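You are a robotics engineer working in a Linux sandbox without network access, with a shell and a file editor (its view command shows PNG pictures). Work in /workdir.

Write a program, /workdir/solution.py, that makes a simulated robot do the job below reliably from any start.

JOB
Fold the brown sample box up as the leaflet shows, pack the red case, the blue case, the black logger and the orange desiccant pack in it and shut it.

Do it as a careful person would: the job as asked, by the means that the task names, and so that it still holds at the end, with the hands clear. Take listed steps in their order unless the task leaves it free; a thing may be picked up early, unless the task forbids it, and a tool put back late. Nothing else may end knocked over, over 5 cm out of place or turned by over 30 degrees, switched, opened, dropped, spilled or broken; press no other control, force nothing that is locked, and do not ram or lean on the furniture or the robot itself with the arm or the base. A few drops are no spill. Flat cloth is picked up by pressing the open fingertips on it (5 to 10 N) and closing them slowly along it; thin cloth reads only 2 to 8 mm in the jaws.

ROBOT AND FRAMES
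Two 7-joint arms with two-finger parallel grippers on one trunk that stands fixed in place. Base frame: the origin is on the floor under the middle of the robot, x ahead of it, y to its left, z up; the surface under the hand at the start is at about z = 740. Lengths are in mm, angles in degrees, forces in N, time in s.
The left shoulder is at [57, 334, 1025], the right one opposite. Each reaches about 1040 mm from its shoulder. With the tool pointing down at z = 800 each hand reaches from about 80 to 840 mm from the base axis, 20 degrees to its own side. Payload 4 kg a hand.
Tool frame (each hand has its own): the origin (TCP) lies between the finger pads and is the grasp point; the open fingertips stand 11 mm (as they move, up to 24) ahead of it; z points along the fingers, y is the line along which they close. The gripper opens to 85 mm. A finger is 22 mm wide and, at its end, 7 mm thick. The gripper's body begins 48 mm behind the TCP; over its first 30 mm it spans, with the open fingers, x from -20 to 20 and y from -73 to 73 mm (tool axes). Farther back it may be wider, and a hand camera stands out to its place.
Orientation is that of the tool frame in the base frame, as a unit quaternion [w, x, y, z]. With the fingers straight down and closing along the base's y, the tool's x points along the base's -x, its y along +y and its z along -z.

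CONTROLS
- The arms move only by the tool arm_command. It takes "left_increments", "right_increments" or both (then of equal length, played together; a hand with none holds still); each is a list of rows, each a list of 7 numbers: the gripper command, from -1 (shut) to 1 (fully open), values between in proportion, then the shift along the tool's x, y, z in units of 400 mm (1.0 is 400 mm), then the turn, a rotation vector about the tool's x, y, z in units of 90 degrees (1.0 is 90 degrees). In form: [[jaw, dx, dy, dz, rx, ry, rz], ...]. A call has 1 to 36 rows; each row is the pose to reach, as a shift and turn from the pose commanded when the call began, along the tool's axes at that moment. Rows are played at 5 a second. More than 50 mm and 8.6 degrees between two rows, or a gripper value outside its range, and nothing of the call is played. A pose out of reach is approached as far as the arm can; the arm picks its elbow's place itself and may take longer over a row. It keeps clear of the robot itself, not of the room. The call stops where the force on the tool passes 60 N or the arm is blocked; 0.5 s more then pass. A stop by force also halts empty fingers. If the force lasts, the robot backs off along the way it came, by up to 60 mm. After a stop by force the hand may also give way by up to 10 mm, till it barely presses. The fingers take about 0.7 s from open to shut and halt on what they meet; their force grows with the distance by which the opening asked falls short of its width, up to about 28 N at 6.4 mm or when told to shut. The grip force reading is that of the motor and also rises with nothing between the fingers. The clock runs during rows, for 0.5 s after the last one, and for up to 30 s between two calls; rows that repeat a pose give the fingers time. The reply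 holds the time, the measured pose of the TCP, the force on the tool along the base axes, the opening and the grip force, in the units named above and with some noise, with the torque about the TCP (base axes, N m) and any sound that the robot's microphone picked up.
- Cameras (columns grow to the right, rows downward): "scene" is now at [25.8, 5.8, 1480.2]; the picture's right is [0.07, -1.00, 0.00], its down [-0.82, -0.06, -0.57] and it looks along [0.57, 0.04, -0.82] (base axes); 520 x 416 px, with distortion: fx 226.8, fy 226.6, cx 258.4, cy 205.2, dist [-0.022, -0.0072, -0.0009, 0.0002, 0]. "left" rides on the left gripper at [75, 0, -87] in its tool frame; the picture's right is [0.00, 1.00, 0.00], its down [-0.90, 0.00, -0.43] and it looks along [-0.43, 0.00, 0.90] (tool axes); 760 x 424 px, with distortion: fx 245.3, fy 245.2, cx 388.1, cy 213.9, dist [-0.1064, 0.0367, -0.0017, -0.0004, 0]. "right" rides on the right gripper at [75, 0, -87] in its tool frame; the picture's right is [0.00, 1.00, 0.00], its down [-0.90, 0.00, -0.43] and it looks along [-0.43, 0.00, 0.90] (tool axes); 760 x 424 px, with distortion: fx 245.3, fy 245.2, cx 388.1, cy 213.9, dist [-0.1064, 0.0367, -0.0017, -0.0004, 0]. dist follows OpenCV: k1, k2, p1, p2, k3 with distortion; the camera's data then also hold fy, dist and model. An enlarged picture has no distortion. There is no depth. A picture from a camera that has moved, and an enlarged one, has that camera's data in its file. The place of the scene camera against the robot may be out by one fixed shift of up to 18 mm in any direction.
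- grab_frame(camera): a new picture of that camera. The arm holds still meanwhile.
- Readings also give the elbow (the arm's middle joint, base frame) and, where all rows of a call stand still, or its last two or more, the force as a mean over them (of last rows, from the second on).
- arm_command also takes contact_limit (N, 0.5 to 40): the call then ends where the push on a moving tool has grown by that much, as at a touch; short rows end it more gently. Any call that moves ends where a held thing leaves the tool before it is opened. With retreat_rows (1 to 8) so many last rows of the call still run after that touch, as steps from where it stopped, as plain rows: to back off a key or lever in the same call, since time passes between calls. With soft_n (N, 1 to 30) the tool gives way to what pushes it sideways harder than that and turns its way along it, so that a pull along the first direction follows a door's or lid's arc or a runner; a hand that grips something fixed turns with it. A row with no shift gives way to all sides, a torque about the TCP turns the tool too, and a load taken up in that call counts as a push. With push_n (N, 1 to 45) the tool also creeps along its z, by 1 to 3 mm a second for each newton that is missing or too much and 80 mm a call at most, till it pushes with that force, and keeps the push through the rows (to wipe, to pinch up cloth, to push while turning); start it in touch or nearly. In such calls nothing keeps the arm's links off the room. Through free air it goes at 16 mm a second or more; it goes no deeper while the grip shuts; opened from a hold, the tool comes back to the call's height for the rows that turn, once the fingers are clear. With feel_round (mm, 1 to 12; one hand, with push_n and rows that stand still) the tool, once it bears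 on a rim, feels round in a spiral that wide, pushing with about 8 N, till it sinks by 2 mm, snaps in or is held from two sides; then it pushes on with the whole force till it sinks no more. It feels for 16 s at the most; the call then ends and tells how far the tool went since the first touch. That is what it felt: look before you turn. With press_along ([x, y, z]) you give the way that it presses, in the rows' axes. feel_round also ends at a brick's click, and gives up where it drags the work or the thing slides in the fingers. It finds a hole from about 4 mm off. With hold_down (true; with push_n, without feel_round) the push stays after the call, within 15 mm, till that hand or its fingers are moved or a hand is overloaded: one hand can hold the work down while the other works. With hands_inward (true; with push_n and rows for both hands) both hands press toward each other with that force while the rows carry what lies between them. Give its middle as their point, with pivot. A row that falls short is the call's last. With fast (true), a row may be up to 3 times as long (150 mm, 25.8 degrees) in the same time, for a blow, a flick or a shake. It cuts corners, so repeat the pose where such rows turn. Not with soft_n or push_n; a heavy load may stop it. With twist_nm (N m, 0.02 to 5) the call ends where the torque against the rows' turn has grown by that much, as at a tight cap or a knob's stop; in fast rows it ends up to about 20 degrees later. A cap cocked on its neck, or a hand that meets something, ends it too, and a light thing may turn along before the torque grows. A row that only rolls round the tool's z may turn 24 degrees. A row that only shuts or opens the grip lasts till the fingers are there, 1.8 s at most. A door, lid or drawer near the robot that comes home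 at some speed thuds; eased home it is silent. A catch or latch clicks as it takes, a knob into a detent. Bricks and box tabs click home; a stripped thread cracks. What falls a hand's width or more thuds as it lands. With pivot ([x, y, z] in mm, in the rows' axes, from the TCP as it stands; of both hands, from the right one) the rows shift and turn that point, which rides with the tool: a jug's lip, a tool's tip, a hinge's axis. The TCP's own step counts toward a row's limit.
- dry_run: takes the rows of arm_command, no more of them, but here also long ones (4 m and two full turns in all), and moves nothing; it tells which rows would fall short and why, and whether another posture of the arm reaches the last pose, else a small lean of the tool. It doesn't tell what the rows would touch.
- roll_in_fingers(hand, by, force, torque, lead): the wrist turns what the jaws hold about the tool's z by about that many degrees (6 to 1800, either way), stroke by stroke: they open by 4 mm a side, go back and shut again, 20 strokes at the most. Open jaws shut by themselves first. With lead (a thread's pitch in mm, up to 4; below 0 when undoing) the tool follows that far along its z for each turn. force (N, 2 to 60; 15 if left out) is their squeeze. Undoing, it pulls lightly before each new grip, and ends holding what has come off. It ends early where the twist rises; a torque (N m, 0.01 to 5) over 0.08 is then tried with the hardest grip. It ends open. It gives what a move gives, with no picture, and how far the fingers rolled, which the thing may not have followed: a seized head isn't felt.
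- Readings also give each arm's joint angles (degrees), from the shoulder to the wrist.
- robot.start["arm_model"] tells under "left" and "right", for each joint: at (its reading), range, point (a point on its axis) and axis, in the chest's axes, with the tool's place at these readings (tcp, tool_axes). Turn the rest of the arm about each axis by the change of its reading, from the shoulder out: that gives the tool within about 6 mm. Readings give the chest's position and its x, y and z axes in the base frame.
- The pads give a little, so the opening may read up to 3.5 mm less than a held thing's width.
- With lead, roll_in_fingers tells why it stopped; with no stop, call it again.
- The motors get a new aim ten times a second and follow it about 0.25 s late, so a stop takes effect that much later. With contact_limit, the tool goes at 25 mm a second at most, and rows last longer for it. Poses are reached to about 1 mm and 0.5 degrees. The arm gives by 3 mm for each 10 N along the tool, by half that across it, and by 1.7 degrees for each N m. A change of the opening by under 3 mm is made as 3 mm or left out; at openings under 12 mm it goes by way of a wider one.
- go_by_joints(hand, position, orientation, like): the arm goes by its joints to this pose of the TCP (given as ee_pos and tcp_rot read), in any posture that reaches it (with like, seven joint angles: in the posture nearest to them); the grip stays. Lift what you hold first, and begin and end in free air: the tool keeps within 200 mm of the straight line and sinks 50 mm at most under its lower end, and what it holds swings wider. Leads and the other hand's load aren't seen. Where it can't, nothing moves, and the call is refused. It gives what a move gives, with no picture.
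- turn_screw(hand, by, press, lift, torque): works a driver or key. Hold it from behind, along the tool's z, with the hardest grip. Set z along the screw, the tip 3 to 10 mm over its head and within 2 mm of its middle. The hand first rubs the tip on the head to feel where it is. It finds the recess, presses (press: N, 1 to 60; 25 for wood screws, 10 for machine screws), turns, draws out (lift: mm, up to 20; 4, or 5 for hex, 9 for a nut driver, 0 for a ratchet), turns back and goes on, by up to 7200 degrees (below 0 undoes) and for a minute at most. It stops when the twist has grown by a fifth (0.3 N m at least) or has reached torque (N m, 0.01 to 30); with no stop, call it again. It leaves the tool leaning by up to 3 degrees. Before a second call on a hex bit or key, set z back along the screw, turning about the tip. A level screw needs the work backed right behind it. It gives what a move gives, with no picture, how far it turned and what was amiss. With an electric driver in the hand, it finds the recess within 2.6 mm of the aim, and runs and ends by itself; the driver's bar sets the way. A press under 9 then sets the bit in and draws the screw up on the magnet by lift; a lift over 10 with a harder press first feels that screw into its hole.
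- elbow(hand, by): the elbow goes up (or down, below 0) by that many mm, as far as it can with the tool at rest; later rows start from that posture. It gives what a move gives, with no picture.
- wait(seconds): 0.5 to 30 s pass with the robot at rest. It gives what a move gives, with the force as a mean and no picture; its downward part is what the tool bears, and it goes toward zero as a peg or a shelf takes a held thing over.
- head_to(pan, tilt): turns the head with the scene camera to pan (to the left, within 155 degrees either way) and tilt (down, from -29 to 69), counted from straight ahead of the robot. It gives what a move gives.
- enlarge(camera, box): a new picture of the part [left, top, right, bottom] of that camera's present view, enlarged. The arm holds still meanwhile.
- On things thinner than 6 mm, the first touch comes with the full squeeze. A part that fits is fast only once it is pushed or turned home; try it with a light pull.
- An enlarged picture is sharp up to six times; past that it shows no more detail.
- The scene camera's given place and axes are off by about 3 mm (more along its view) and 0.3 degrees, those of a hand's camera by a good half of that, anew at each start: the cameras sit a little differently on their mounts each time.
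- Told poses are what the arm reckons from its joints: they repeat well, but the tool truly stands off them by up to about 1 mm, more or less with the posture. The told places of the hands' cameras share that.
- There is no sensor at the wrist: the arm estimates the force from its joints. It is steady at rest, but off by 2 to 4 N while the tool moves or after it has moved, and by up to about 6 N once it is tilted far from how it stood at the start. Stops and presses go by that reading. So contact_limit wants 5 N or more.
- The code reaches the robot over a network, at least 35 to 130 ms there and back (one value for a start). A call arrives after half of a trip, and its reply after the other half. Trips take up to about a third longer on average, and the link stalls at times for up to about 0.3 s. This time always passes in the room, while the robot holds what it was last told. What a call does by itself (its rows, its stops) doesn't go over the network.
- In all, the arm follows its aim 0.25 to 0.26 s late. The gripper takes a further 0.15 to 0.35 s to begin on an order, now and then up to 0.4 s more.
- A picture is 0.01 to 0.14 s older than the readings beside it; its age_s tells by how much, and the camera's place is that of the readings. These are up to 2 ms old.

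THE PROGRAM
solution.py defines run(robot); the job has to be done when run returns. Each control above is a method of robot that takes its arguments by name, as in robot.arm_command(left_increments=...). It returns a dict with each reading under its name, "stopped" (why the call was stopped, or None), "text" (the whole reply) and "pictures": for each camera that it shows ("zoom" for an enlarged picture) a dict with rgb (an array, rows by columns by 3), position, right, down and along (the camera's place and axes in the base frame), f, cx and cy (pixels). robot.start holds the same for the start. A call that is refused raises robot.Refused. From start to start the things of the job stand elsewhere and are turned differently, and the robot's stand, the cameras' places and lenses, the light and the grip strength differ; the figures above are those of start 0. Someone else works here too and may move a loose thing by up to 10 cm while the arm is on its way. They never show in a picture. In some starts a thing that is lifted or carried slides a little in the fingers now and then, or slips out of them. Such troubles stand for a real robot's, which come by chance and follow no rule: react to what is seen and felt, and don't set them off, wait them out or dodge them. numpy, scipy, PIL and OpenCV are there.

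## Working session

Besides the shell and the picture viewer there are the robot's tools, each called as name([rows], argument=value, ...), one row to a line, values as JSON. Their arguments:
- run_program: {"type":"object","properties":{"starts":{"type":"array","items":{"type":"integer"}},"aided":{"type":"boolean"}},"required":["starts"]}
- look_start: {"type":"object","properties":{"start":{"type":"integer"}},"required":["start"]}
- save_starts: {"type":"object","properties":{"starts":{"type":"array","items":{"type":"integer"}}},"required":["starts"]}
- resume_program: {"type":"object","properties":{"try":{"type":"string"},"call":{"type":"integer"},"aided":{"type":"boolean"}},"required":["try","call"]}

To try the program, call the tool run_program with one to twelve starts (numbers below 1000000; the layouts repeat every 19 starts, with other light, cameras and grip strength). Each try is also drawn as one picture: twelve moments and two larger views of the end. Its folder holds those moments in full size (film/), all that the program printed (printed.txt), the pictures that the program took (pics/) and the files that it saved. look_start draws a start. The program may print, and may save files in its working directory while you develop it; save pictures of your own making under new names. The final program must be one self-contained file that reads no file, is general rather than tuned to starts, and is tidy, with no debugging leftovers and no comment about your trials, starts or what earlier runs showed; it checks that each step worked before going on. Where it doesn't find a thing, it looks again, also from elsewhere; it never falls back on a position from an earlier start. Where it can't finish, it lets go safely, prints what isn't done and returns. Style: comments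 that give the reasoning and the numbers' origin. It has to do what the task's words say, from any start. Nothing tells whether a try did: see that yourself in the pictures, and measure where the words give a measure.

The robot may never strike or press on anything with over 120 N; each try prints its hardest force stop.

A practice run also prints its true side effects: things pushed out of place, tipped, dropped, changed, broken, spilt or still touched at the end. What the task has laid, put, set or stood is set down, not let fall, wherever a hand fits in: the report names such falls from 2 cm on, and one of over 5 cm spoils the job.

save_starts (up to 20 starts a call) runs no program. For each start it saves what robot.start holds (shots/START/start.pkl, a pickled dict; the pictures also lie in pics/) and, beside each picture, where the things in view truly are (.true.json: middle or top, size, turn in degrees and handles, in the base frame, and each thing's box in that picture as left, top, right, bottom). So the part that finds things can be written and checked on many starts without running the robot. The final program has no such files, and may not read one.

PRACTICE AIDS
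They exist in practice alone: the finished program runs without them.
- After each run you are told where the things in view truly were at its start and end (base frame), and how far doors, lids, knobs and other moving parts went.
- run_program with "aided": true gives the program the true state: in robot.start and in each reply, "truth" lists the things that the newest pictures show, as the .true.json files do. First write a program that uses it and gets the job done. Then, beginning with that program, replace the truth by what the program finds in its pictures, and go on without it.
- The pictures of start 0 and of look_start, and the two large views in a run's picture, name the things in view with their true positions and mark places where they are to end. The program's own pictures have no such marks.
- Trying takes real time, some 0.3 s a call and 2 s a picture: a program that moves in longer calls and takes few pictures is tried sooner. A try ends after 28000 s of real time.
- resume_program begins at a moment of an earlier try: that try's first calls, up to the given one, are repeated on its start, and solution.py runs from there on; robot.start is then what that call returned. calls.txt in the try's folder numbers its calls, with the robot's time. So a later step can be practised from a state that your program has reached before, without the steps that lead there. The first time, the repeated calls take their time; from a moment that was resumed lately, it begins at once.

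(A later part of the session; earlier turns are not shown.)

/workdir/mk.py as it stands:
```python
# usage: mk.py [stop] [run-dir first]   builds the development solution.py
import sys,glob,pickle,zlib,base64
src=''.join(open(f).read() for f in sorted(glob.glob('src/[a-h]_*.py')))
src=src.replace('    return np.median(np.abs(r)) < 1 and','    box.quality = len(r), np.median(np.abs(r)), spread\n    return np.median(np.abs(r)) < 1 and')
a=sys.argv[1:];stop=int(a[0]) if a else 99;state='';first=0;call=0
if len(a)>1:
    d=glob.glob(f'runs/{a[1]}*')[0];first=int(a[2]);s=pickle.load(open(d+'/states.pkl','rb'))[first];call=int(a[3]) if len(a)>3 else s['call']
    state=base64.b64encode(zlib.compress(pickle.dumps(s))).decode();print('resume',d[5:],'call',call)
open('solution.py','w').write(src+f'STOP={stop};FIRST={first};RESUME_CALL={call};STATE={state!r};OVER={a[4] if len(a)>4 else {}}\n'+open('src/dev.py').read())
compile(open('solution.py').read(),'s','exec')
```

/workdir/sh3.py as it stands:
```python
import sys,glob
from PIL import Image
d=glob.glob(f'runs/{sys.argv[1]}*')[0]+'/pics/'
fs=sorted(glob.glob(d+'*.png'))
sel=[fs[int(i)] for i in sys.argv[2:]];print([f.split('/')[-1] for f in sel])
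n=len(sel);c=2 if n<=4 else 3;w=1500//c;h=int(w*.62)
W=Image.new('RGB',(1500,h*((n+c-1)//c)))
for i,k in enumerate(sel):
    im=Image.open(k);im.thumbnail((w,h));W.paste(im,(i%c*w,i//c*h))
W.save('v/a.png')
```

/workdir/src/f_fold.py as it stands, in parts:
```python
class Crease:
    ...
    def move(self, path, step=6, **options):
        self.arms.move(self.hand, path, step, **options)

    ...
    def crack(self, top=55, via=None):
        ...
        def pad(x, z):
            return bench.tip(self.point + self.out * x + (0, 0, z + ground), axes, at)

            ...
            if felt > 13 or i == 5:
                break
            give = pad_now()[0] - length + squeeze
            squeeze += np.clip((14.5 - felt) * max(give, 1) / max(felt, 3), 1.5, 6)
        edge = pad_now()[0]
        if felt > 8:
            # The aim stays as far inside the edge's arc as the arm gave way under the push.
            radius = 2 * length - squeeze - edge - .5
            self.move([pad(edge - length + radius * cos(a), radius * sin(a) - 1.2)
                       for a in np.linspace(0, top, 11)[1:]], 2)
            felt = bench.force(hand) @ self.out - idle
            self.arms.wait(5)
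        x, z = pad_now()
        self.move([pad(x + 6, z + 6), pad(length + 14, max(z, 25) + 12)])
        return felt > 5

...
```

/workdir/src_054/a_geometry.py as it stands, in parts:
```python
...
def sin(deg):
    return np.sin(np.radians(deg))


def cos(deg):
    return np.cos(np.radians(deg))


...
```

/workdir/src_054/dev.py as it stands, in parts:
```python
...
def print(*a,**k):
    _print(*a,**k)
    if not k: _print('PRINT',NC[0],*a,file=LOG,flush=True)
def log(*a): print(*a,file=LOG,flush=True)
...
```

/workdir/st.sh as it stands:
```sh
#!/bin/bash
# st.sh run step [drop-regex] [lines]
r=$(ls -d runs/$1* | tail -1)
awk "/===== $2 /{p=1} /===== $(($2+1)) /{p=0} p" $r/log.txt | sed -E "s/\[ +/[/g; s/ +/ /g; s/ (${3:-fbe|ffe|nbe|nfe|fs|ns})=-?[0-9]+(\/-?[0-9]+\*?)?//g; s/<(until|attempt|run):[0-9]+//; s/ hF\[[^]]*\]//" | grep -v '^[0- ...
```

```bash
cd /workdir; for r in runs/057_*; do echo $r; awk "/===== 10 /{p=1} /===== 11 /{p=0} p" $r/log.txt | grep -E "press:806<press_tabs|click|LOOK roll_front_in:1192" | head -6| sed -E "s/\[ +/[/g; s/ +/ /g; s/press:806<press_tabs_in:1201//; s/LOOK.*ERR/ERR/; s/ (fw|fbe|nbe)=[0-9/*]+//g" | cut -c1-130; done
```

```text
runs/057_start190
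233  R[65.3 80.3 55.9] e[0.3 2.1 11.5] F[-1.9 -0.4 24.7] w0 | ffe=90 fs=88 iw=118 nfe=90 ns=88 wt=58
234  R[65.6 80.3 54.7] e[0.7 2.1 20. ] F[-5.8 -3.2 40.7] w0 | ffe=90 fs=88 iw=107 nfe=90 ns=88 wt=70
245 ERR[-0.3 0.1 0.3] n366 r0.43 wt=22/36* iw=87/72* ns=91 nfe=85/86 fs=88 ffe=84/86
271  R[65.3 79.5 54. ] e[0.3 1.4 9.7] F[-2.9 -0.7 21. ] w0 | ffe=90 fs=89 iw=102 nfe=90 ns=89 wt=78
 ! 272 ['heard: click, click', 'stopped in row 2 (left hand): the held thing left the tool; the commanded pose is now the measured
273  R[66.3 80.1 52.2] e[1.3 1.7 17.6] F[-4.6 -4. 36.3] w0 | ffe=90 fs=89 iw=89 nfe=90 ns=89 wt=91
runs/057_start191
206  R[65.7 79.2 54.6] e[0.8 0.9 10.2] F[-3.5 0.9 16.9] w0 | ffe=90 fs=88 iw=111 nfe=90 ns=88 wt=61
207  R[65.8 79.7 54. ] e[1. 1.3 23.9] F[-9.7 -4.6 40.5] w0 | ffe=90 fs=88 iw=108 nfe=90 ns=88 wt=70
219 ERR[1.1 0. -0. ] n398 r0.37 wt=25/36* iw=84/72* ns=91 nfe=85/86 fs=89 ffe=84/87
245  R[65.4 78.8 53. ] e[0.5 0.8 8.6] F[-4. -0.5 15.2] w0 | ffe=90 fs=89 iw=100 nfe=90 ns=89 wt=79
 ! 246 ['heard: click, click']
246  R[65.8 79.2 51.1] e[0.9 0.9 19.8] F[-9.6 -4.1 35.9] w0 | ffe=90 fs=90 iw=87 nfe=90 ns=90 wt=94
runs/057_start192
262  R[64.8 79. 54.7] e[-0.1 0.8 10.3] F[-0.5 -1.1 18.9] w0 | ffe=90 fs=88 iw=121 nfe=90 ns=88 wt=57
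 ! 263 ['heard: click, click', 'stopped in row 3 (left hand): the held thing left the tool; the commanded pose is now the measured
264  R[65.9 80.1 50.8] e[1. 1.7 19.2] F[-4.1 -6. 38.1] w0 | ffe=90 fs=89 iw=89 nfe=90 ns=89 wt=92
275 ERR[2.1 -0.4 -0.5] n436 r0.40 wt=92/91 iw=88/88 ns=91 nfe=85 fs=92 ffe=85
runs/057_start193
189  R[64.2 79.7 54.9] e[-0.6 1.6 10.5] F[-2.7 -3.3 22.6] w0 | ffe=90 fs=88 iw=114 nfe=90 ns=88 wt=62
 ! 191 ['heard: click, click']
191  R[65.5 80.2 51.7] e[0.6 2. 15.7] F[-3.6 -5.7 32.9] w0 | ffe=90 fs=89 iw=90 nfe=90 ns=89 wt=90
192  R[65.7 80.3 51.6] e[0.8 2.1 18.9] F[-4.6 -6.5 37.2] w0 | ffe=90 fs=89 iw=89 nfe=90 ns=89 wt=92
203 ERR[-0.6 -0.8 -0. ] n436 r0.40 wt=92/91 iw=88/88 ns=92 nfe=85 fs=91 ffe=84
runs/057_start194
190  R[66. 78. 54.3] e[0.9 -0.1 10. ] F[-3.2 -1.2 17.2] w0 | ffe=90 fs=88 iw=112 nfe=90 ns=88 wt=59
 ! 191 ['heard: click, click']
191  R[66.4 77.2 51.8] e[1.4 -1. 18.8] F[-6.4 -4.4 33. ] w0 | ffe=90 fs=89 iw=100 nfe=90 ns=89 wt=80
192  R[66.6 77.3 51.7] e[1.6 -0.9 21.2] F[-7.6 -5. 36.4] w0 | ffe=90 fs=89 iw=100 nfe=90 ns=89 wt=81
203 ERR[0.8 -0.6 -0.2] n441 r0.43 wt=92/79* iw=88/100* ns=91 nfe=85 fs=91 ffe=84
runs/057_start196
 ! 220 ['heard: click, click']
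220  R[65.8 78.5 52.1] e[0.9 0.3 7.7] F[-2.2 -1.4 20.8] w0 | ffe=90 fs=89 iw=98 nfe=90 ns=89 wt=81
221  R[65.9 78.5 51.6] e[1. 0.4 14.2] F[-3.8 -2.2 33.6] w0 | ffe=90 fs=89 iw=94 nfe=90 ns=89 wt=86
222  R[66.2 79. 50.8] e[1.3 0.9 15.7] F[-4.5 -3.7 38. ] w0 | ffe=90 fs=89 iw=89 nfe=90 ns=89 wt=92
232 ERR[0.9 -1.6 -0.3] n426 r0.43 wt=92/91 iw=88/88 ns=92 nfe=85 fs=91 ffe=84/90
runs/057_start197
239  R[63.9 80. 55.9] e[-0.9 1.8 11.4] F[-6.8 -3.8 21.7] w0 | ffe=90 fs=88 iw=120 nfe=90 ns=88 wt=55
240  R[64.2 79.8 54.7] e[-0.5 1.6 18.3] F[-10. -6. 32.2] w0 | bw=-2 ffe=90 fs=88 iw=108 nfe=90 ns=88 wt=70
241  R[64.4 80.2 54.7] e[-0.4 1.9 21.3] F[-11. -6.7 37.1] w0 | bw=-2 ffe=90 fs=88 iw=108 nfe=90 ns=88 wt=70
252 ERR[0.5 -0.1 -0.7] n390 r0.39 wt=22/37* iw=87/73* ns=90 nfe=86/86 fs=88 ffe=86/86
275  R[65.6 79.7 54.7] e[0.5 1.5 10.3] F[-4.3 -2.5 17. ] w0 | ffe=90 fs=88 iw=109 nfe=90 ns=88 wt=69
276  R[65.6 80.5 54.5] e[0.6 2.1 19.7] F[-7.3 -4.8 32.2] w0 | ffe=90 fs=88 iw=109 nfe=90 ns=88 wt=70
runs/057_start198
201  R[65.6 79.1 54.9] e[0.6 1. 10.6] F[-3.4 0.4 20.6] w0 | ffe=90 fs=88 iw=109 nfe=90 ns=88 wt=63
203  R[66.2 79.8 53.8] e[1.3 1.5 19.4] F[-5.7 -4. 39.1] w0 | ffe=90 fs=88 iw=106 nfe=90 ns=88 wt=70
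213 ERR[-0.9 0.5 0.2] n379 r0.39 wt=23/37* iw=87/72* ns=91 nfe=84/87 fs=89 ffe=83/86
236  R[65.4 78.6 54.3] e[0.6 0.6 9.9] F[-2.2 -1.2 19.9] w0 | ffe=90 fs=88 iw=107 nfe=90 ns=88 wt=70
237  R[65.5 79.1 54. ] e[0.8 0.9 18.6] F[-5.2 -3.5 35.6] w0 | ffe=90 fs=88 iw=107 nfe=90 ns=88 wt=70
247 ERR[-1. 0.2 -0.2] n381 r0.40 wt=23/38* iw=87/72* ns=91 nfe=84/87 fs=89 ffe=82/86
runs/057_start203
218  R[65. 78.2 54.6] e[0. -0. 10.2] F[-6.4 -2.4 19.5] w0 | ffe=90 fs=88 iw=110 nfe=90 ns=88 wt=68
 ! 220 ['heard: click, click']
220  R[65.8 78.1 51.8] e[0.9 -0.2 17.2] F[-6.9 -6.2 33.2] w0 | ffe=90 fs=89 iw=96 nfe=90 ns=89 wt=85
221  R[65.8 78.4 50.8] e[1. 0.1 18.8] F[-7.5 -7.2 38.1] w0 | ffe=90 fs=89 iw=90 nfe=90 ns=89 wt=91
231 ERR[0.5 1.4 0.4] n435 r0.39 wt=92/90 iw=88/89 ns=91 nfe=85 fs=92 ffe=85
runs/057_start205
 ! 214 ['heard: click, click', 'stopped in row 4 (left hand): the held thing left the tool; the commanded pose is now the measured
215  R[65.3 79.1 53.2] e[0.3 1. 8.8] F[-3.1 -0.4 22. ] w0 | ffe=90 fs=89 iw=98 nfe=90 ns=89 wt=81
216  R[65.3 78.9 52. ] e[0.3 0.7 14.1] F[-4.8 -1. 34.3] w0 | ffe=90 fs=89 iw=90 nfe=90 ns=89 wt=91
217  R[65.4 79.1 51.5] e[0.4 0.9 15.6] F[-5.6 -2.4 38.1] w0 | ffe=90 fs=90 iw=86 nfe=90 ns=90 wt=94
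228 ERR[-0. -1.1 -0.1] n402 r0.46 wt=92/93 iw=88/86 ns=91 nfe=85 fs=92 ffe=85
runs/057_start206
226  R[65.9 78.3 54.8] e[0.8 0.1 10.4] F[-4.7 -2.3 20. ] w0 | ffe=90 fs=88 iw=120 nfe=90 ns=88 wt=56
227  R[66.1 78.6 53.4] e[1.1 0.1 20.1] F[-6.9 -4.2 37.6] w0 | ffe=90 fs=88 iw=108 nfe=90 ns=88 wt=70
239 ERR[-0.7 -0.1 -0.1] n333 r0.35 wt=20/36* iw=89/72* ns=89 nfe=85/86 fs=89 ffe=83/87
261  R[67.8 79.1 54.3] e[2.6 0.8 9.9] F[-4.8 -3.1 17.3] w0 | ffe=90 fs=88 iw=108 nfe=90 ns=88 wt=69
262  R[67.9 79.3 53.8] e[2.8 0.8 24.3] F[-8.7 -6. 44.1] w0 | ffe=90 fs=88 iw=107 nfe=90 ns=88 wt=70
273 ERR[-0.4 0.1 -0.1] n345 r0.38 wt=27/38* iw=84/72* ns=90 nfe=86/86 fs=89 ffe=83/87
runs/057_start208
205  R[64.4 79.8 56.3] e[-0.5 1.6 11.9] F[-6.1 -1. 21.1] w0 | ffe=90 fs=88 iw=120 nfe=90 ns=88 wt=55
 ! 206 ['heard: click, click', 'stopped in row 2 (left hand): the held thing left the tool; the commanded pose is now the measured
207  R[65.1 80.1 52.4] e[0.2 1.9 17.1] F[-6.6 -3.6 32.9] w0 | ffe=90 fs=89 iw=90 nfe=90 ns=89 wt=91
208  R[65.2 80.1 52.2] e[0.3 1.8 19.3] F[-7.2 -4.5 36.2] w0 | ffe=90 fs=90 iw=87 nfe=90 ns=90 wt=94
219 ERR[-1.2 -0.2 0.6] n441 r0.39 wt=92/93 iw=88/86 ns=93 nfe=86 fs=92 ffe=86
```

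```bash
cd /workdir; ./st.sh 057_start194 18 'fbe|ffe|nbe|nfe|fs|ns' 1,45 230
```

```text
===== 18 shut the lid call 451 t 850.1
452 go:790<tuck_lid_in:1318 L[45.3 85.9 66.9] e[0.3 -0. 0.6] F[1.9 -1.1 1.5] w0 | bw=28 flap=58 fw=90 iw=100 wt=79
454 LOOK tuck_lid_in:1319 0.3s at [426.2 -132.3 0.5] ERR[0.2 -0.3 -0.5] n221 r0.37 fw=90/90 wt=92/79* iw=88/100* bw=33/28 flap=58/58 nw=95 fw=99
455 tuck_lid_in:1320 L[46.5 85.1 48.7] e[1.4 -0.7 4.4] F[0.2 0.6 9.3] w0 | bw=28 flap=58 fw=90 iw=100 wt=79
456 go:784<tuck_lid_in:1321 R[-0.3 -383.7 200.4] e[0.4 -0.3 0.1] F[1.2 -0.9 -0.3] w0 | bw=28 flap=58 fw=90 iw=100 wt=79
457 go:790<tuck_lid_in:1321 R[-12.6 -330.5 12.9] e[2.3 -0.6 -1.2] F[2.2 -1. 0.4] w0 | flap=58 fw=90 iw=100 lid=6 wt=79
459 tuck_lid_in:1322 R[-15.7 -82.5 132.2] e[-0.9 0.1 0.5] F[0.4 -1.3 -0.4] w0 | fw=96 flap=57 fw=90 iw=100 lid=17 nw=96 wt=79
461 tuck_lid_in:1325 R[-15.3 -22.3 103.9] e[-0.4 -0.5 0.7] F[1.2 -2.6 1.1] w0 | bw=90 fw=96 flap=57 fw=90 iw=100 lid=49 nw=96 wt=79
462 tuck_lid_in:1326 L[46. 124.9 151. ] e[0.9 -0. 0.9] F[-0.4 -4. 0.6] w0 | bw=90 fw=96 flap=57 iw=100 lid=48 nw=96 wt=79
463 tuck_lid_in:1327 R[-15. -14.2 92.2] e[-0.1 -0.7 0.2] F[0.9 -1.8 2. ] w0 | bw=90 fw=96 flap=57 iw=100 lid=58 nw=96 wt=79
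466 LOOK tuck_lid_in:1328 0.9s at [426.1 -131.7 0.5] ERR[0.1 -0.7 -0.5] n248 r0.39 fw=91 wt=92/79* iw=88/100* bw=91/90 lid=58/58 flap=56/57 nw=95/96 fw=99/96
467 tuck_lid_in:1330 L[16.2 81. 108.9] e[1.1 -0. 0.4] F[0.5 0.8 3.8] w0 | bw=89 fw=96 flap=67 fw=90 iw=100 lid=61 nw=96 wt=79
468 tuck_lid_in:1331 R[-15.3 -111.6 39.8] e[-0.5 -0.4 -0.2] F[0.8 -0.6 -0.5] w0 | bw=89 fw=96 flap=66 fw=90 iw=100 lid=62 wt=79
471 LOOK tuck_lid_in:1332 0.8s at [426.3 -131.8 0.4] ERR[0.3 -0.8 0.4] n307 r0.32 fw=91/90 wt=92/79* iw=88/100* bw=89/89 lid=62/62 flap=59/66* nw=95 fw=99/96
472 tuck_lid_in:1333 R[-15.5 -91.2 40.2] e[-0.7 0. 0.2] F[1.6 -2.2 1. ] w0 | bw=90 flap=69 fw=90 iw=100 lid=60 nw=96 wt=79
473 tuck_lid_in:1335 L[16.4 79.5 53.1] e[1.3 0.8 0.3] F[2. 1.2 3.4] w0 | bw=89 flap=104 fw=90 iw=100 lid=80 wt=79
 MOVED 474 red case [466.0, -107.0, 752.0] -1.0 -> [466.0, -104.0, 752.0] -1.0 0
 MOVED 474 blue case [464.0, -168.0, 752.0] 0.0 -> [464.0, -165.0, 752.0] 0.0 0
 MOVED 474 black logger [387.0, -105.0, 751.0] -1.0 -> [387.0, -102.0, 751.0] -1.0 0
 MOVED 474 orange pack [386.0, -163.0, 752.0] -1.0 -> [386.0, -161.0, 752.0] -1.0 0
474 tuck_lid_in:1336 L[15.4 99. 51.9] e[0.3 0.3 0.1] F[2.4 -0.8 3.1] w0 | bw=87 flap=75 fw=90 iw=100 lid=78 wt=79
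 MOVED 475 red case [466.0, -104.0, 752.0] -1.0 -> [467.0, -88.0, 752.0] -2.0 0
 MOVED 475 blue case [464.0, -165.0, 752.0] 0.0 -> [465.0, -149.0, 752.0] -1.0 0
 MOVED 475 black logger [387.0, -102.0, 751.0] -1.0 -> [388.0, -84.0, 751.0] -1.0 0
 MOVED 475 orange pack [386.0, -161.0, 752.0] -1.0 -> [387.0, -143.0, 752.0] -2.0 0
475 tuck_lid_in:1338 L[15.7 54.4 80.3] e[0.6 -0.6 0.3] F[1.9 -1.6 -0.1] w0 | bw=64 fw=90 iw=100 lid=43 nw=96 wt=79
476 tuck_lid_in:1339 L[15.8 54.5 53.6] e[0.7 -0.5 0.6] F[2. -2.3 2.4] w0 | bw=64 fw=90 iw=100 lid=43 wt=79
478 tuck_lid_in:1341 L[15.6 54.9 110.6] e[0.5 -0.1 0.6] F[0.8 -1.6 0.4] w0 | bw=64 flap=60 fw=90 iw=100 lid=43 nw=96 wt=79
479 tuck_lid_in:1342 R[-15.3 -116.5 40.1] e[-0.5 -0.3 0.1] F[0.8 0.4 -0.6] w0 | bw=50 fw=96 fw=90 iw=100 lid=42 nw=96 wt=79
480 go:790<park:797 L[-0.2 229.7 190.2] e[-0.3 -0.3 0.2] F[1.4 -2.3 0.8] w0 | bw=50 fw=96 flap=60 lid=42 nw=96 wt=79
481 go:784<park:797 R[-16.5 -115.7 110.5] e[-1.7 0.5 0.2] F[0.1 -0.6 0.6] w0 | bw=50 fw=96 flap=60 lid=42 nw=96 wt=79
482 go:790<park:797 R[-2. -230. 190.2] e[-2.1 -0.1 0.1] F[1.3 -1.2 0.6] w0 | bw=50 fw=96 flap=60 fw=90 iw=100 lid=42 nw=96 wt=79
486 LOOK tuck_lid_in:1345 0.7s at [427.3 -110.9 -1.4] ERR[0.3 0.1 -0.4] n247 r0.53 fw=90/90 wt=92/79* iw=88/100* bw=3/50* lid=97/42* flap=-14/60* nw=95/96 fw=99/96
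486 DONE at [427.3 -110.9 -1.4] ERR[0.3 0.1 -0.4] n247 r0.53 fw=90/90 wt=92/79* iw=88/100* bw=3/50* lid=97/42* flap=-14/60* nw=95/96 fw=99/96
PRINT 486 finished 486
```

```bash
cd /workdir; ./st.sh 057_start205 16 'fbe|ffe|nbe|nfe|fs|ns|iw|wt' 1,14 230; grep -E "edge" runs/057_start205/log.txt; ./st.sh 057_start205 15 'fbe|ffe|nbe|nfe|fs|ns|iw|wt' 1,40 200 | tail -8
```

```text
===== 16 let the lid up call 355 t 650.1
356 go:784<park:797 R[-126.1 -239.7 112.3] e[-1.5 -0.4 -0.1] F[-1.2 4.3 -1.8] w0 | bw=32 fw=96 flap=57 nw=94
357 go:790<park:797 R[-1. -380.3 190.2] e[-1.1 -0.3 0.2] F[-1.2 2.2 -0.1] w0 | bw=32 fw=96 flap=57 nw=94
358 release_lid:1288 L[0.2 -100.3 200.3] e[0.3 -0.3 0.2] F[-0.1 0. -1.9] w0 | flap=57 fw=89
359 go:790<park:797 L[-0.5 230.5 189.8] e[-0.4 0.5 -0.2] F[0.6 0.4 0.2] w0 | fw=96 flap=57 fw=89 nw=94
365 let_go:849<let_go:1543 L[-75.7 230.3 210.3] e[-0.5 0.5 0. ] F[1.8 -0.4 -2.6] w0 | fw=96 flap=57 fw=89 nw=94
366 let_go:849<let_go:1543 R[66.7 -364.6 210.8] e[-1.1 -1.3 0.5] F[-0.8 2.4 -0.8] w0 | fw=96 flap=57 fw=89 nw=94
370 LOOK release_lid:1291 1.6s at [344.7 -381.9 -174.8] ERR[0.7 -221.6 -174.8] n93 r1.22 fw=96/89* bw=32/32 flap=56/57 nw=90/94 fw=92/96
PRINT 370 Could not let the lid up: the box cannot be made out.
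 ! 371 ['left hand out of reach, approached as far as the arm can: row 14 (row 14: joint 6 at its end (1 is at the shoulder); short by 28.0 mm and 5.0 degrees)']
371 go:790<park:797 L[-59.4 -229.6 245.4] e[0. 0. 0.] F[-0.2 0. -0.1] w0 | bw=32 fw=96 flap=57 fw=89
PRINT 371 Could not let the lid up: the left hand was stopped: out of reach.
371 DONE at [344.7 -381.9 -174.8] ERR[0.7 -221.6 -174.8] n93 r1.22 fw=96/89* bw=32/32 flap=56/57 nw=90/94 fw=92/96
FAILED gave up
edge 176.0 places [ 388.  -182.    11.1] [ 348.  -250.    39.9] [ 344.  -166.     2.4]
344 crack:996<fold:1274 R[-130.5 -216.7 51.5] e[-0.8 0.2 0.1] F[-0.7 2.8 0.1] w22 | bw=32 fw=96 flap=57 nw=24
347 LOOK measure:1073<fold:1275 0.6s at [343.7 -161.2 0.4] ERR[-0.3 -0.6 0.4] n186 r0.21 fw=91 bw=32/32 flap=56/57 nw=23/24 fw=92/96
348 lift:1002<fold:1277 R[-148. -215. 37.9] e[-0.7 -0.5 -0.1] F[-0.4 3.2 0.3] w0 | bw=32 fw=96 flap=57 nw=24
349 lift:1003<fold:1277 R[-92.9 -214.2 30.3] e[-2.4 0.4 -0.6] F[-5.7 4.1 -3.1] w0 | bw=32 fw=96 flap=57 nw=99
350 overfold:1016<fold:1278 R[-67.8 -238.6 18.4] e[-1.9 0.9 1.5] F[-4.9 4.6 3.5] w0 | bw=32 fw=96 flap=57 nw=157
352 overfold:1020<fold:1278 R[-125.4 -240.4 58. ] e[-1.1 -0.7 0.2] F[-1.2 2.9 -0.7] w0 | bw=32 fw=96 flap=57 nw=94
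355 LOOK measure:1073<fold:1279 0.6s at [343.6 -161.5 0.5] ERR[-0.4 -0.8 0.5] n255 r0.27 fw=91 bw=32/32 flap=56/57 nw=91/94 fw=92/96
355 DONE at [343.6 -161.5 0.5] ERR[-0.4 -0.8 0.5] n255 r0.27 fw=91 bw=32/32 flap=56/57 nw=91/94 fw=92/96
```

```bash
cd /workdir; ./st.sh 057_start192 2 'fbe|ffe|nbe|nfe' 1,26 250; grep -h edge runs/057_*/log.txt | sed -E 's/\[ +/[/g; s/ +/ /g'
```

```text
===== 2 fold the near side up call 72 t 107.5
73 go:790<hold:827 R[0.5 -10.4 69.8] e[0.5 -0.3 -0.2] F[1. 0.7 1.3] w0 | 
75 LOOK hold:828<fold:1082 0.2s at [443.2 -150.2 -0.6] ERR[1.2 -0.2 0.4] n227 r0.45
76 press:802<hold:830 R[0.3 -10.5 14.2] e[0.3 -0.5 -0.8] F[0.7 1.3 0.8] w0 | 
77 press:806<hold:830 R[0.5 -10. 6. ] e[0.4 0. 10. ] F[-2.4 0.9 24.1] w0 | 
78 press:806<hold:830 R[0.5 -10. 5.9] e[0.4 0. 11.9] F[-3.4 0.7 28.9] w0 | 
80 LOOK hold:832<fold:1082 0.1s at [443.5 -150.2 -0.7] ERR[1.5 -0.2 0.3] n212 r0.42
81 brace:843<fold:1083 R[0.3 -10. 5.9] e[4.2 0.3 11.6] F[-0.4 0.8 28. ] w0 | 
82 brace:843<fold:1083 R[0.2 -10. 5.9] e[6.4 0.5 11.6] F[4.3 1.9 25.7] w0 | 
83 go:790<crack:975 L[-137.1 -3.5 17.7] e[0.2 0.8 1.6] F[2.1 -0.4 -1.6] w22 | 
85 crack:977<fold:1085 L[-137.3 -4.5 6.4] e[-1. -0.1 3.3] F[1.3 1.1 8.5] w22 | 
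86 crack:981<fold:1085 L[-129.5 -5.1 6.6] e[-3.1 -0.8 1.6] F[-2.5 -1. 4.1] w22 | 
87 crack:981<fold:1085 L[-128.7 -5.3 6.5] e[-7.9 -1. 1.1] F[-9. -1.1 3.8] w23 | 
88 crack:981<fold:1085 L[-128.6 -5.3 6.5] e[-9.8 -1. 0.6] F[-10.4 -0.5 4.2] w23 | 
 ! 89 ['stopped in row 13 (right hand): the force on the tool passed its limit at 60 N (the readings are from after the stop); the commanded pose is now the measured one']
89 crack:991<fold:1085 L[-122.6 -3.5 19.9] e[0. 0. 0.] F[2.9 0.2 -1.1] w22 | 
PRINT 89 folding the near side: the left hand was stopped: stopped in row 13 (right hand): the force on the tool passed its limit at 60 N (the readings are from after the stop); the commanded pose is now the measured one
90 let_go:849<let_go:1543 L[-122.3 -4. 208. ] e[0.2 -0.5 0.6] F[1.4 0.3 -2. ] w22 | 
91 let_go:849<let_go:1543 R[1. -10.2 206.8] e[-0.7 0.5 -0.6] F[0.9 0.9 0.4] w0 | 
92 go:790<park:797 L[0.8 229. 190.7] e[1. -1. 0.7] F[3.6 -0.4 1.2] w22 | 
94 go:790<park:797 R[-0.4 -229.5 190. ] e[-0.3 0.5 -0.1] F[3.8 1.7 0.7] w0 | 
97 LOOK recover:1068 0.3s at [444.5 -150.8 -1.2] ERR[1.5 0.2 -0.2] n420 r0.40
98 go:790<slide:905 R[-0.8 -300.2 69.6] e[-0.9 -0.2 -0.4] F[3.6 0.4 0.8] w0 | 
99 go:790<slide:905 L[-0.8 158.6 69.2] e[-0.8 0.6 -0.8] F[2.7 -0.5 1.4] w0 | 
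103 LOOK slide:906<recover:1070 0.2s at [444.6 -150.8 -1.2] ERR[1.6 0.2 -0.2] n326 r0.32
104 press:802<slide:910 L[-0.5 157.2 15. ] e[-0.3 -0.9 -0. ] F[4.5 -1.6 -0.7] w0 | 
edge 296.0 places [468. -74. 0.] [432. -162. 0.] [428. -130. 0.]
edge 296.0 places [440. -150. 0.] [440. -150. 0.] [448. -118. 0.]
edge 248.0 places [440. -150. 0.] [436. -158. 0.] [448. -118. 0.]
edge 248.0 places [440. -150. 0.] [432. -162. 0.] [424. -134. 0.]
edge 296.0 places [436. -158. 0.] [436. -158. 0.] [448. -118. 0.]
edge 176.0 places [404. -194. 0.4] [356. -258. 39.5] [368. -166. 1.1]
edge 292.0 places [452. -126. 0.] [452. -126. 0.] [472. -98. 0.]
edge 184.0 places [428. -174. 0.] [428. -174. 0.] [452. -114. 0.]
edge 244.0 places [408. -206. 0.1] [408. -206. 0.1] [424. -134. 0.]
edge 176.0 places [388. -182. 11.1] [348. -250. 39.9] [344. -166. 2.4]
edge 176.0 places [428. -174. 0.] [412. -198. 0.] [468. -102. 0.]
edge 244.0 places [456. -114. 0.] [444. -142. 0.] [464. -106. 0.]
```

```bash
cd /workdir; ./st.sh 057_start208 12 'fbe|ffe|nbe|nfe|fs|ns|iw|wt|fw' 1,70 200 | grep -vE "press:|brace|go:784|let_go"
```

```text
===== 12 raise the back wall call 236 t 443.3
237 go:790<park:797 R[0.2 -380. 190.6] e[0.1 0. 0.6] F[-0.2 -0.5 -0.8] w0 |
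238 go:790<hold:827 L[0.4 -226.3 72.6] e[0.5 -1.2 2.5] F[0.2 -1.6 3. ] w0 |
242 LOOK hold:828<pull_back_up:1210 0.2s at [438.2 -126.5 -0.4] ERR[-0.8 0.5 0.6] n260 r0.32
248 LOOK hold:832<pull_back_up:1210 0.2s at [439.7 -130.1 -0.3] ERR[-1.3 -0.1 0.7] n230 r0.32
252 go:790<crack:975 R[0.1 -319.2 15.1] e[0.1 0.2 0.7] F[-1.2 1. -0.6] w22 |
253 crack:977<pull_back_up:1213 R[0.1 -320.6 3.6] e[0.1 -2.1 3.4] F[-1.2 0.1 8.1] w22 |
254 crack:981<pull_back_up:1213 R[1.1 -312.6 4. ] e[1. -4. 2.9] F[-0.9 -3.5 5.8] w22 |
255 crack:981<pull_back_up:1213 R[1.4 -311.2 4.2] e[1.2 -8.4 2.7] F[-0.5 -9.7 3.3] w24 |
256 crack:981<pull_back_up:1213 R[0.8 -310. 4. ] e[0.7 -10.3 2. ] F[-1.9 -12.3 2.6] w24 |
257 crack:991<pull_back_up:1213 R[0.8 -298.5 28.9] e[0.7 -11.2 4.3] F[-4.2 -14.1 6.4] w24 | flap=38
259 crack:996<pull_back_up:1213 R[0.6 -325.7 41.9] e[0.5 -0.3 0.4] F[0.4 1.7 0.2] w22 | flap=18
262 LOOK measure:1073<pull_back_up:1214 0.5s at [438. -128.2 -0.1] ERR[-1. -0.2 -0.1] n274 r0.33 flap=19/18
263 pull_back_up:1217 R[0.1 -320.8 19.6] e[0. 0.3 -0.1] F[-2. 0.1 -0.4] w32 | flap=18
264 pull_back_up:1218 R[0.5 -303.5 22. ] e[0.3 -10. 2.6] F[-4. -13.4 2.5] w34 | flap=21
265 pull_back_up:1219 R[1.8 -309.8 24.8] e[1.6 -17.1 7.3] F[-5. -23.3 12.1] w2 | flap=38
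PRINT 265 folding the back wall: the jaws missed the flap
 ! 266 ['stopped in row 3 (right hand): the held thing left the tool; the commanded pose is now the measured one']
269 go:790<park:797 L[-0.9 229.8 190. ] e[-0.9 -0.2 0. ] F[-0.6 -0.1 0.1] w0 | flap=18
270 go:790<park:797 R[0.1 -229.9 189.8] e[-0. 0.2 -0.2] F[-0.1 0.1 -0.4] w0 | flap=18
273 LOOK recover:1068 0.6s at [434.4 -118.3 0.4] ERR[-0.6 -0.3 0.4] n450 r0.39 flap=19/18
274 go:790<park:797 R[0. -380.1 190. ] e[-0.1 -0.1 -0.1] F[-0.7 1.3 0.1] w0 | flap=18
275 go:790<hold:827 L[0.6 -226.8 72.9] e[0.6 -1.7 2.8] F[-0.2 -2.2 0.5] w0 | flap=18
279 LOOK hold:828<pull_back_up:1210 0.2s at [434.1 -118.1 0.2] ERR[-0.9 -0.1 0.2] n256 r0.31 flap=20/18
284 LOOK hold:832<pull_back_up:1210 0.2s at [435.8 -121.5 0.2] ERR[-1.2 0.5 0.2] n225 r0.28 flap=21/18
287 pull_back_up:1217 R[-0.3 -320.5 20.3] e[-0.4 0.5 0.6] F[-0.6 0.3 0.2] w32 | flap=18
288 pull_back_up:1218 R[-0.4 -303.7 22.2] e[-0.6 -10.2 2.7] F[-4.2 -15. 3.3] w34 | flap=22
289 pull_back_up:1219 R[0.9 -308.5 26. ] e[0.6 -15.9 8.4] F[-5.4 -21.6 15. ] w3 | flap=42
 ! 291 ['stopped in row 1 (right hand): the held thing left the tool; the commanded pose is now the measured one']
292 go:790<hold:827 L[0.1 10.1 70.4] e[0.1 0.1 0.4] F[0.5 -1.1 -0.7] w0 | flap=19
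294 LOOK hold:828<pull_back_up:1223 0.3s at [433.5 -94.8 0.7] ERR[-1.5 0.2 0.7] n211 r0.29 flap=59/19*
296 go:790<hold:827 L[0.6 10.4 70.1] e[0.6 0.4 0.1] F[-1.8 0.8 0.2] w0 | flap=19
298 LOOK hold:828<pull_back_up:1223 0.2s at [433.6 -94.7 0.7] ERR[-1.4 0.3 0.7] n245 r0.30 flap=59/19*
303 LOOK hold:832<pull_back_up:1223 0.2s at [433.6 -94.9 0.7] ERR[-1.4 0.1 0.7] n192 r0.34 flap=58/19*
304 pull_back_up:1225 R[0.3 -81.5 222.3] e[0.3 -0.1 0.8] F[-1.3 0. -1.6] w0 |
306 pull_back_up:1231 L[-0.1 120.5 220. ] e[-0.1 0.5 -0.1] F[-1. -0.8 -2.5] w0 |
307 pull_back_up:1232 R[0.4 -292.9 17.6] e[0.5 -0.9 -0.3] F[-0.2 0.7 -0.6] w0 | flap=19
308 go:790<hold:827 L[-0.4 -210.7 70.5] e[-0.2 -0.7 0.5] F[-1.4 -1. -0.1] w0 | flap=19
310 LOOK hold:828<pull_back_up:1234 0.2s at [431.7 -94.7 1.4] ERR[-4.3 1.3 1.4] n225 r0.53 bw=4/0 flap=58/19*
315 LOOK hold:832<pull_back_up:1234 0.2s at [435.7 -98.5 0.9] ERR[-1.3 0.5 -0.1] n211 r0.32 flap=58/19*
316 pull_back_up:1235 R[-2.1 -288.1 18.5] e[0.7 0.4 0.6] F[-0.4 0.6 -1.2] w26 | flap=16
317 pull_back_up:1236 R[0.2 -323. 54.3] e[0.2 -0.5 0.9] F[-0.8 1.6 -1.1] w26 | flap=16
320 LOOK pull_back_up:1237 0.6s at [435.8 -99.2 0.9] ERR[-1.2 -0.2 -0.1] n297 r0.32 flap=15/16
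322 go:790<park:797 R[0. -380.5 190.6] e[0. -0.4 0.6] F[-0.3 0.9 -1.7] w26 | flap=16
324 go:790<hold:827 L[-0.2 -224.8 70. ] e[-0.2 0.3 -0.1] F[-0.4 0.7 -1.1] w0 | flap=16
326 LOOK hold:828<pull_back_up:1210 0.2s at [435.5 -97.8 0.7] ERR[-1.5 0.2 -0.3] n251 r0.29 flap=17/16
```

```bash
cd /workdir; sed -n 86,90p runs/057_start192/calls.txt | cut -c1-300; cat > solution.py <<'EOF'
import numpy as np
def run(robot):
    s=robot.start
    for k in s:
        if k.startswith(('left_','right_')): print(k,s[k])
    robot.grab_frame(camera='scene');robot.enlarge(camera='scene',box=[120,60,480,400]);robot.grab_frame(camera='left');robot.grab_frame(camera='right')
EOF
```

```text
86 123.8 s arm_command
87 124.9 s arm_command
88 125.9 s arm_command
89 129.0 s arm_command
90 130.6 s arm_command
```

resume_program(try="057_start192", call=89)

```text
start 192: the program ran to its end; ended at 129 s after 4 calls; force stops 1, the hardest at 60 N; side effects: box is still touched; picture: runs/058_start192/film.png
truly, at the start (base frame, mm): brown sample box middle [461.0, -155.0, 741.0], turned 148.0 degrees; red case middle [422.0, 135.0, 755.0], turned -79.0 degrees; brown sample box inside top [460.0, -156.0, 743.0], turned 148.0 degrees; blue case middle [494.0, 145.0, 755.0], turned -86.0 degrees; black logger middle [565.0, 155.0, 754.0], turned -80.0 degrees; orange desiccant pack middle [636.0, 165.0, 755.0], turned -84.0 degrees; brown sample box left side middle [559.0, -216.0, 741.0], turned to 0.0 degrees (shut 90.0, open 0.0); brown sample box front wall middle [517.0, -65.0, 741.0], turned to -0.0 degrees (shut 90.0, open 0.0); brown sample box left front ear middle [616.0, -125.0, 741.0], turned to -0.0 degrees (shut 90.0, open 0.0); brown sample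 box back wall middle [405.0, -244.0, 741.0], turned to -0.0 degrees (shut 90.0, open 0.0); brown sample box left back ear middle [503.0, -305.0, 741.0], turned to 0.0 degrees (shut 90.0, open 0.0); brown sample box wall top middle [532.0, -42.0, 741.0], turned to -0.0 degrees (shut 90.0, open 0.0); brown sample box inner wall middle [546.0, -19.0, 741.0], turned to -0.0 degrees (shut 90.0, open 0.0); goods board middle [529.0, 150.0, 743.0], turned -82.0 degrees; brown sample box right side middle [363.0, -93.0, 741.0], turned to 0.0 degrees (shut 90.0, open 0.0); leaflet middle [785.0, -160.0, 873.0], turned -94.0 degrees
truly, at the end (base frame, mm): brown sample box middle [443.0, -151.0, 741.0], turned 179.0 degrees; red case middle [422.0, 135.0, 755.0], turned -79.0 degrees; brown sample box inside top [443.0, -153.0, 743.0], turned 179.0 degrees; brown sample box right side middle [328.0, -149.0, 742.0], turned to 0.4 degrees (shut 90.0, open 0.0); brown sample box back wall middle [441.0, -257.0, 742.0], turned to 0.0 degrees (shut 90.0, open 0.0); brown sample box right front ear middle [330.0, -41.0, 742.0], turned to 0.0 degrees (shut 90.0, open 0.0); brown sample box right back ear middle [326.0, -254.0, 742.0], turned to 0.1 degrees (shut 90.0, open 0.0); brown sample box left side middle [559.0, -153.0, 742.0], turned to 0.2 degrees (shut 90.0, open 0.0); brown sample box front wall middle [445.0, -45.0, 742.0], turned to 0.3 degrees (shut 90.0, open 0.0); brown sample box left back ear middle [556.0, -258.0, 742.0], turned to 0.3 degrees (shut 90.0, open 0.0); brown sample box left front ear middle [561.0, -46.0, 742.0], turned to 0.0 degrees (shut 90.0, open 0.0); brown sample box inner wall middle [446.0, 9.0, 742.0], turned to 0.0 degrees (shut 90.0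, open 0.0); brown sample box lid middle [439.0, -357.0, 742.0], turned to -0.0 degrees (shut 90.0, open 0.0); brown sample box right lid wing middle [334.0, -358.0, 742.0], turned to 0.2 degrees (shut 90.0, open 0.0); brown sample box left lid wing middle [544.0, -362.0, 742.0], turned to 0.1 degrees (shut 90.0, open 0.0); brown sample box lid flap middle [437.0, -453.0, 742.0], turned to -0.0 degrees (shut 90.0, open 0.0)
truly, parts that move: brown sample box left side turns from 90 (shut) to 0 (open) degrees: 0 at the start, 0 to 0.2 on the way, 0.2 at the end; brown sample box front wall turns from 90 (shut) to 0 (open) degrees: -0 at the start, -0 to 0.3 on the way, 0.3 at the end; brown sample box left front ear turns from 90 (shut) to 0 (open) degrees: -0 at the start, -0 to -0 on the way, 0 at the end; brown sample box back wall turns from 90 (shut) to 0 (open) degrees: -0 at the start, -0 to 0.1 on the way, 0 at the end; brown sample box left back ear turns from 90 (shut) to 0 (open) degrees: 0 at the start, 0 to 0.3 on the way, 0.3 at the end; brown sample box wall top turns from 90 (shut) to 0 (open) degrees: -0 at the start, -0.1 to -0 on the way, -0.1 at the end; brown sample box inner wall turns from 90 (shut) to 0 (open) degrees: -0 at the start, -0 to 0.2 on the way, 0 at the end; brown sample box right side turns from 90 (shut) to 0 (open) degrees: 0 at the start, 0 to 0.4 on the way, 0.4 at the end
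left_ee_pos [315.6, -146.4, 782.6]
left_tcp_rot [0.17, 0.691, 0.702, -0.011]
left_wrist_force [2.9, 0.2, -1.1]
left_torque [-0.04, 0.39, -0.22]
left_opening 22.0
left_grip_force 0.0
left_joint angles [75.5, 41.5, 15.7, 108.0, -20.1, 13.3, -137.4]
left_elbow [136.2, 60.1, 1339.0]
right_ee_pos [444.4, -169.3, 769.3]
right_tcp_rot [0.13, -0.692, 0.701, 0.114]
right_wrist_force [0.6, 0.1, 1.9]
right_torque [-0.19, 0.28, -0.02]
right_opening 0.0
right_grip_force 31.7
right_joint angles [2.4, 39.5, -8.0, 119.0, -40.6, 22.4, -61.3]
right_elbow [327.0, -323.9, 1350.0]
```

```bash
cd /workdir; python3 sh3.py 058_start192 0 1 2 3
```

```text
['108_scene.png', '109_zoom.png', '110_left.png', '111_right.png']
```

View /workdir/v/a.png

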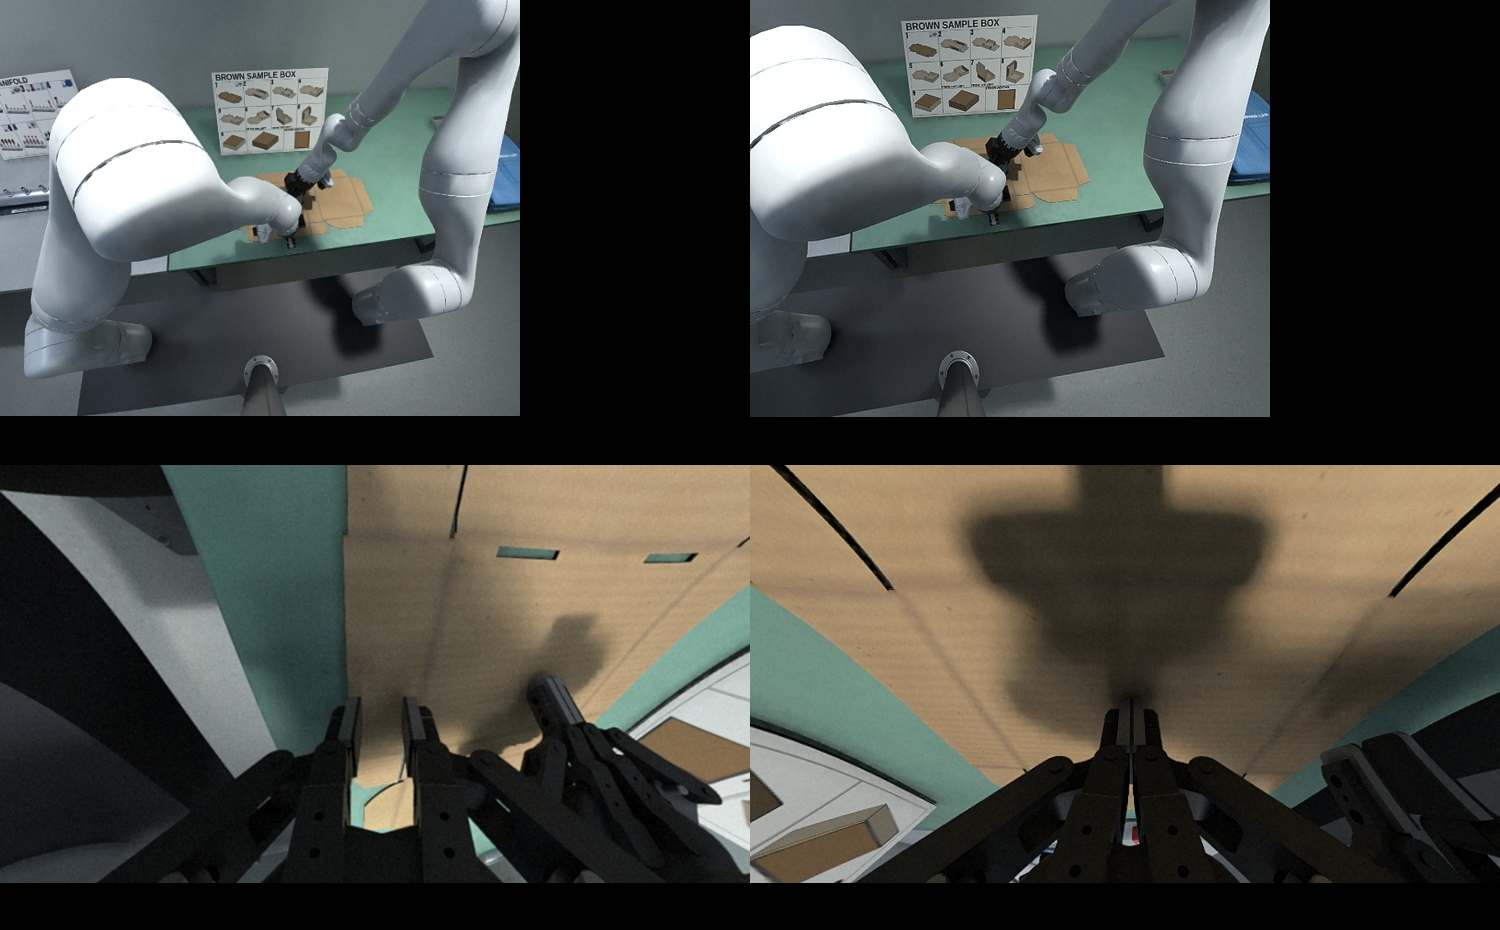

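```bash
cd /workdir; python3 mk.py 3 057_start192 2; python3 - <<'EOF'
s=open('solution.py').read()
a="""            self.move([pad(edge - length + radius * cos(a), radius * sin(a) - 1.2)
                       for a in np.linspace(0, top, 11)[1:]], 2)
"""
assert a in s
s=s.replace(a,"""            for a in np.linspace(0, top, 11)[1:]:
                self.move(pad(edge - length + radius * cos(a), radius * sin(a) - 1.2), 2)
                S=self.arms.state;log('   J',S['left_joint angles'],S['left_elbow'],S['right_joint angles'],S['right_elbow'],S['right_wrist_force'])
""")
open('solution.py','w').write(s)
EOF
```

```text
resume 057_start192 call 72
```

resume_program(try="057_start192", call=72, aided=true)

```text
start 192: the program ran to its end; ended at 169 s after 40 calls; force stops 0; side effects: box is still touched; picture: runs/059_start192/film.png
truly, at the start (base frame, mm): brown sample box middle [461.0, -155.0, 741.0], turned 148.0 degrees; red case middle [422.0, 135.0, 755.0], turned -79.0 degrees; brown sample box inside top [460.0, -156.0, 743.0], turned 148.0 degrees; blue case middle [494.0, 145.0, 755.0], turned -86.0 degrees; black logger middle [565.0, 155.0, 754.0], turned -80.0 degrees; orange desiccant pack middle [636.0, 165.0, 755.0], turned -84.0 degrees; brown sample box left side middle [559.0, -216.0, 741.0], turned to 0.0 degrees (shut 90.0, open 0.0); brown sample box front wall middle [517.0, -65.0, 741.0], turned to -0.0 degrees (shut 90.0, open 0.0); brown sample box left front ear middle [616.0, -125.0, 741.0], turned to -0.0 degrees (shut 90.0, open 0.0); brown sample box back wall middle [405.0, -244.0, 741.0], turned to -0.0 degrees (shut 90.0, open 0.0); brown sample box left back ear middle [503.0, -305.0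, 741.0], turned to 0.0 degrees (shut 90.0, open 0.0); brown sample box wall top middle [532.0, -42.0, 741.0], turned to -0.0 degrees (shut 90.0, open 0.0); brown sample box inner wall middle [546.0, -19.0, 741.0], turned to -0.0 degrees (shut 90.0, open 0.0); goods board middle [529.0, 150.0, 743.0], turned -82.0 degrees; brown sample box right side middle [363.0, -93.0, 741.0], turned to 0.0 degrees (shut 90.0, open 0.0); leaflet middle [785.0, -160.0, 873.0], turned -94.0 degrees
truly, at the end (base frame, mm): brown sample box middle [444.0, -151.0, 741.0], turned 179.0 degrees; red case middle [422.0, 135.0, 755.0], turned -79.0 degrees; brown sample box inside top [444.0, -152.0, 743.0], turned 179.0 degrees; brown sample box right front ear middle [335.0, -47.0, 764.0], turned to -35.5 degrees (shut 90.0, open 0.0); brown sample box back wall middle [442.0, -256.0, 741.0], turned to 0.1 degrees (shut 90.0, open 0.0); brown sample box right side middle [350.0, -149.0, 765.0], turned to 83.8 degrees (shut 90.0, open 0.0); brown sample box left side middle [560.0, -153.0, 742.0], turned to 0.1 degrees (shut 90.0, open 0.0); brown sample box front wall middle [446.0, -45.0, 742.0], turned to 0.0 degrees (shut 90.0, open 0.0); brown sample box right back ear middle [333.0, -249.0, 764.0], turned to -35.5 degrees (shut 90.0, open 0.0); brown sample box left back ear middle [558.0, -258.0, 742.0], turned to 0.1 degrees (shut 90.0, open 0.0); brown sample box wall top middle [446.0, -17.0, 742.0], turned to -0.1 degrees (shut 90.0, open 0.0); brown sample box left front ear middle [561.0, -45.0, 742.0], turned to 0.0 degrees (shut 90.0, open 0.0); brown sample box inner wall middle [447.0, 9.0, 742.0], turned to 0.0 degrees (shut 90.0, open 0.0); brown sample box lid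 middle [440.0, -357.0, 742.0], turned to -0.1 degrees (shut 90.0, open 0.0); brown sample box left lid wing middle [546.0, -362.0, 742.0], turned to 0.1 degrees (shut 90.0, open 0.0); brown sample box right lid wing middle [335.0, -358.0, 742.0], turned to 0.2 degrees (shut 90.0, open 0.0)
truly, parts that move: brown sample box left side turns from 90 (shut) to 0 (open) degrees: 0 at the start, 0 to 0.1 on the way, 0.1 at the end; brown sample box front wall turns from 90 (shut) to 0 (open) degrees: -0 at the start, -0 to -0 on the way, 0 at the end; brown sample box left front ear turns from 90 (shut) to 0 (open) degrees: -0 at the start, -0 to -0 on the way, 0 at the end; brown sample box back wall turns from 90 (shut) to 0 (open) degrees: -0 at the start, -0 to 0.1 on the way, 0.1 at the end; brown sample box left back ear turns from 90 (shut) to 0 (open) degrees: 0 at the start, 0 to 0.1 on the way, 0.1 at the end; brown sample box wall top turns from 90 (shut) to 0 (open) degrees: -0 at the start, -0.1 to -0 on the way, -0.1 at the end; brown sample box inner wall turns from 90 (shut) to 0 (open) degrees: -0 at the start, -0 to 0.2 on the way, 0 at the end; brown sample box right side turns from 90 (shut) to 0 (open) degrees: 0 at the start, 0 to 157 on the way, 83.8 at the end
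finished 112
```

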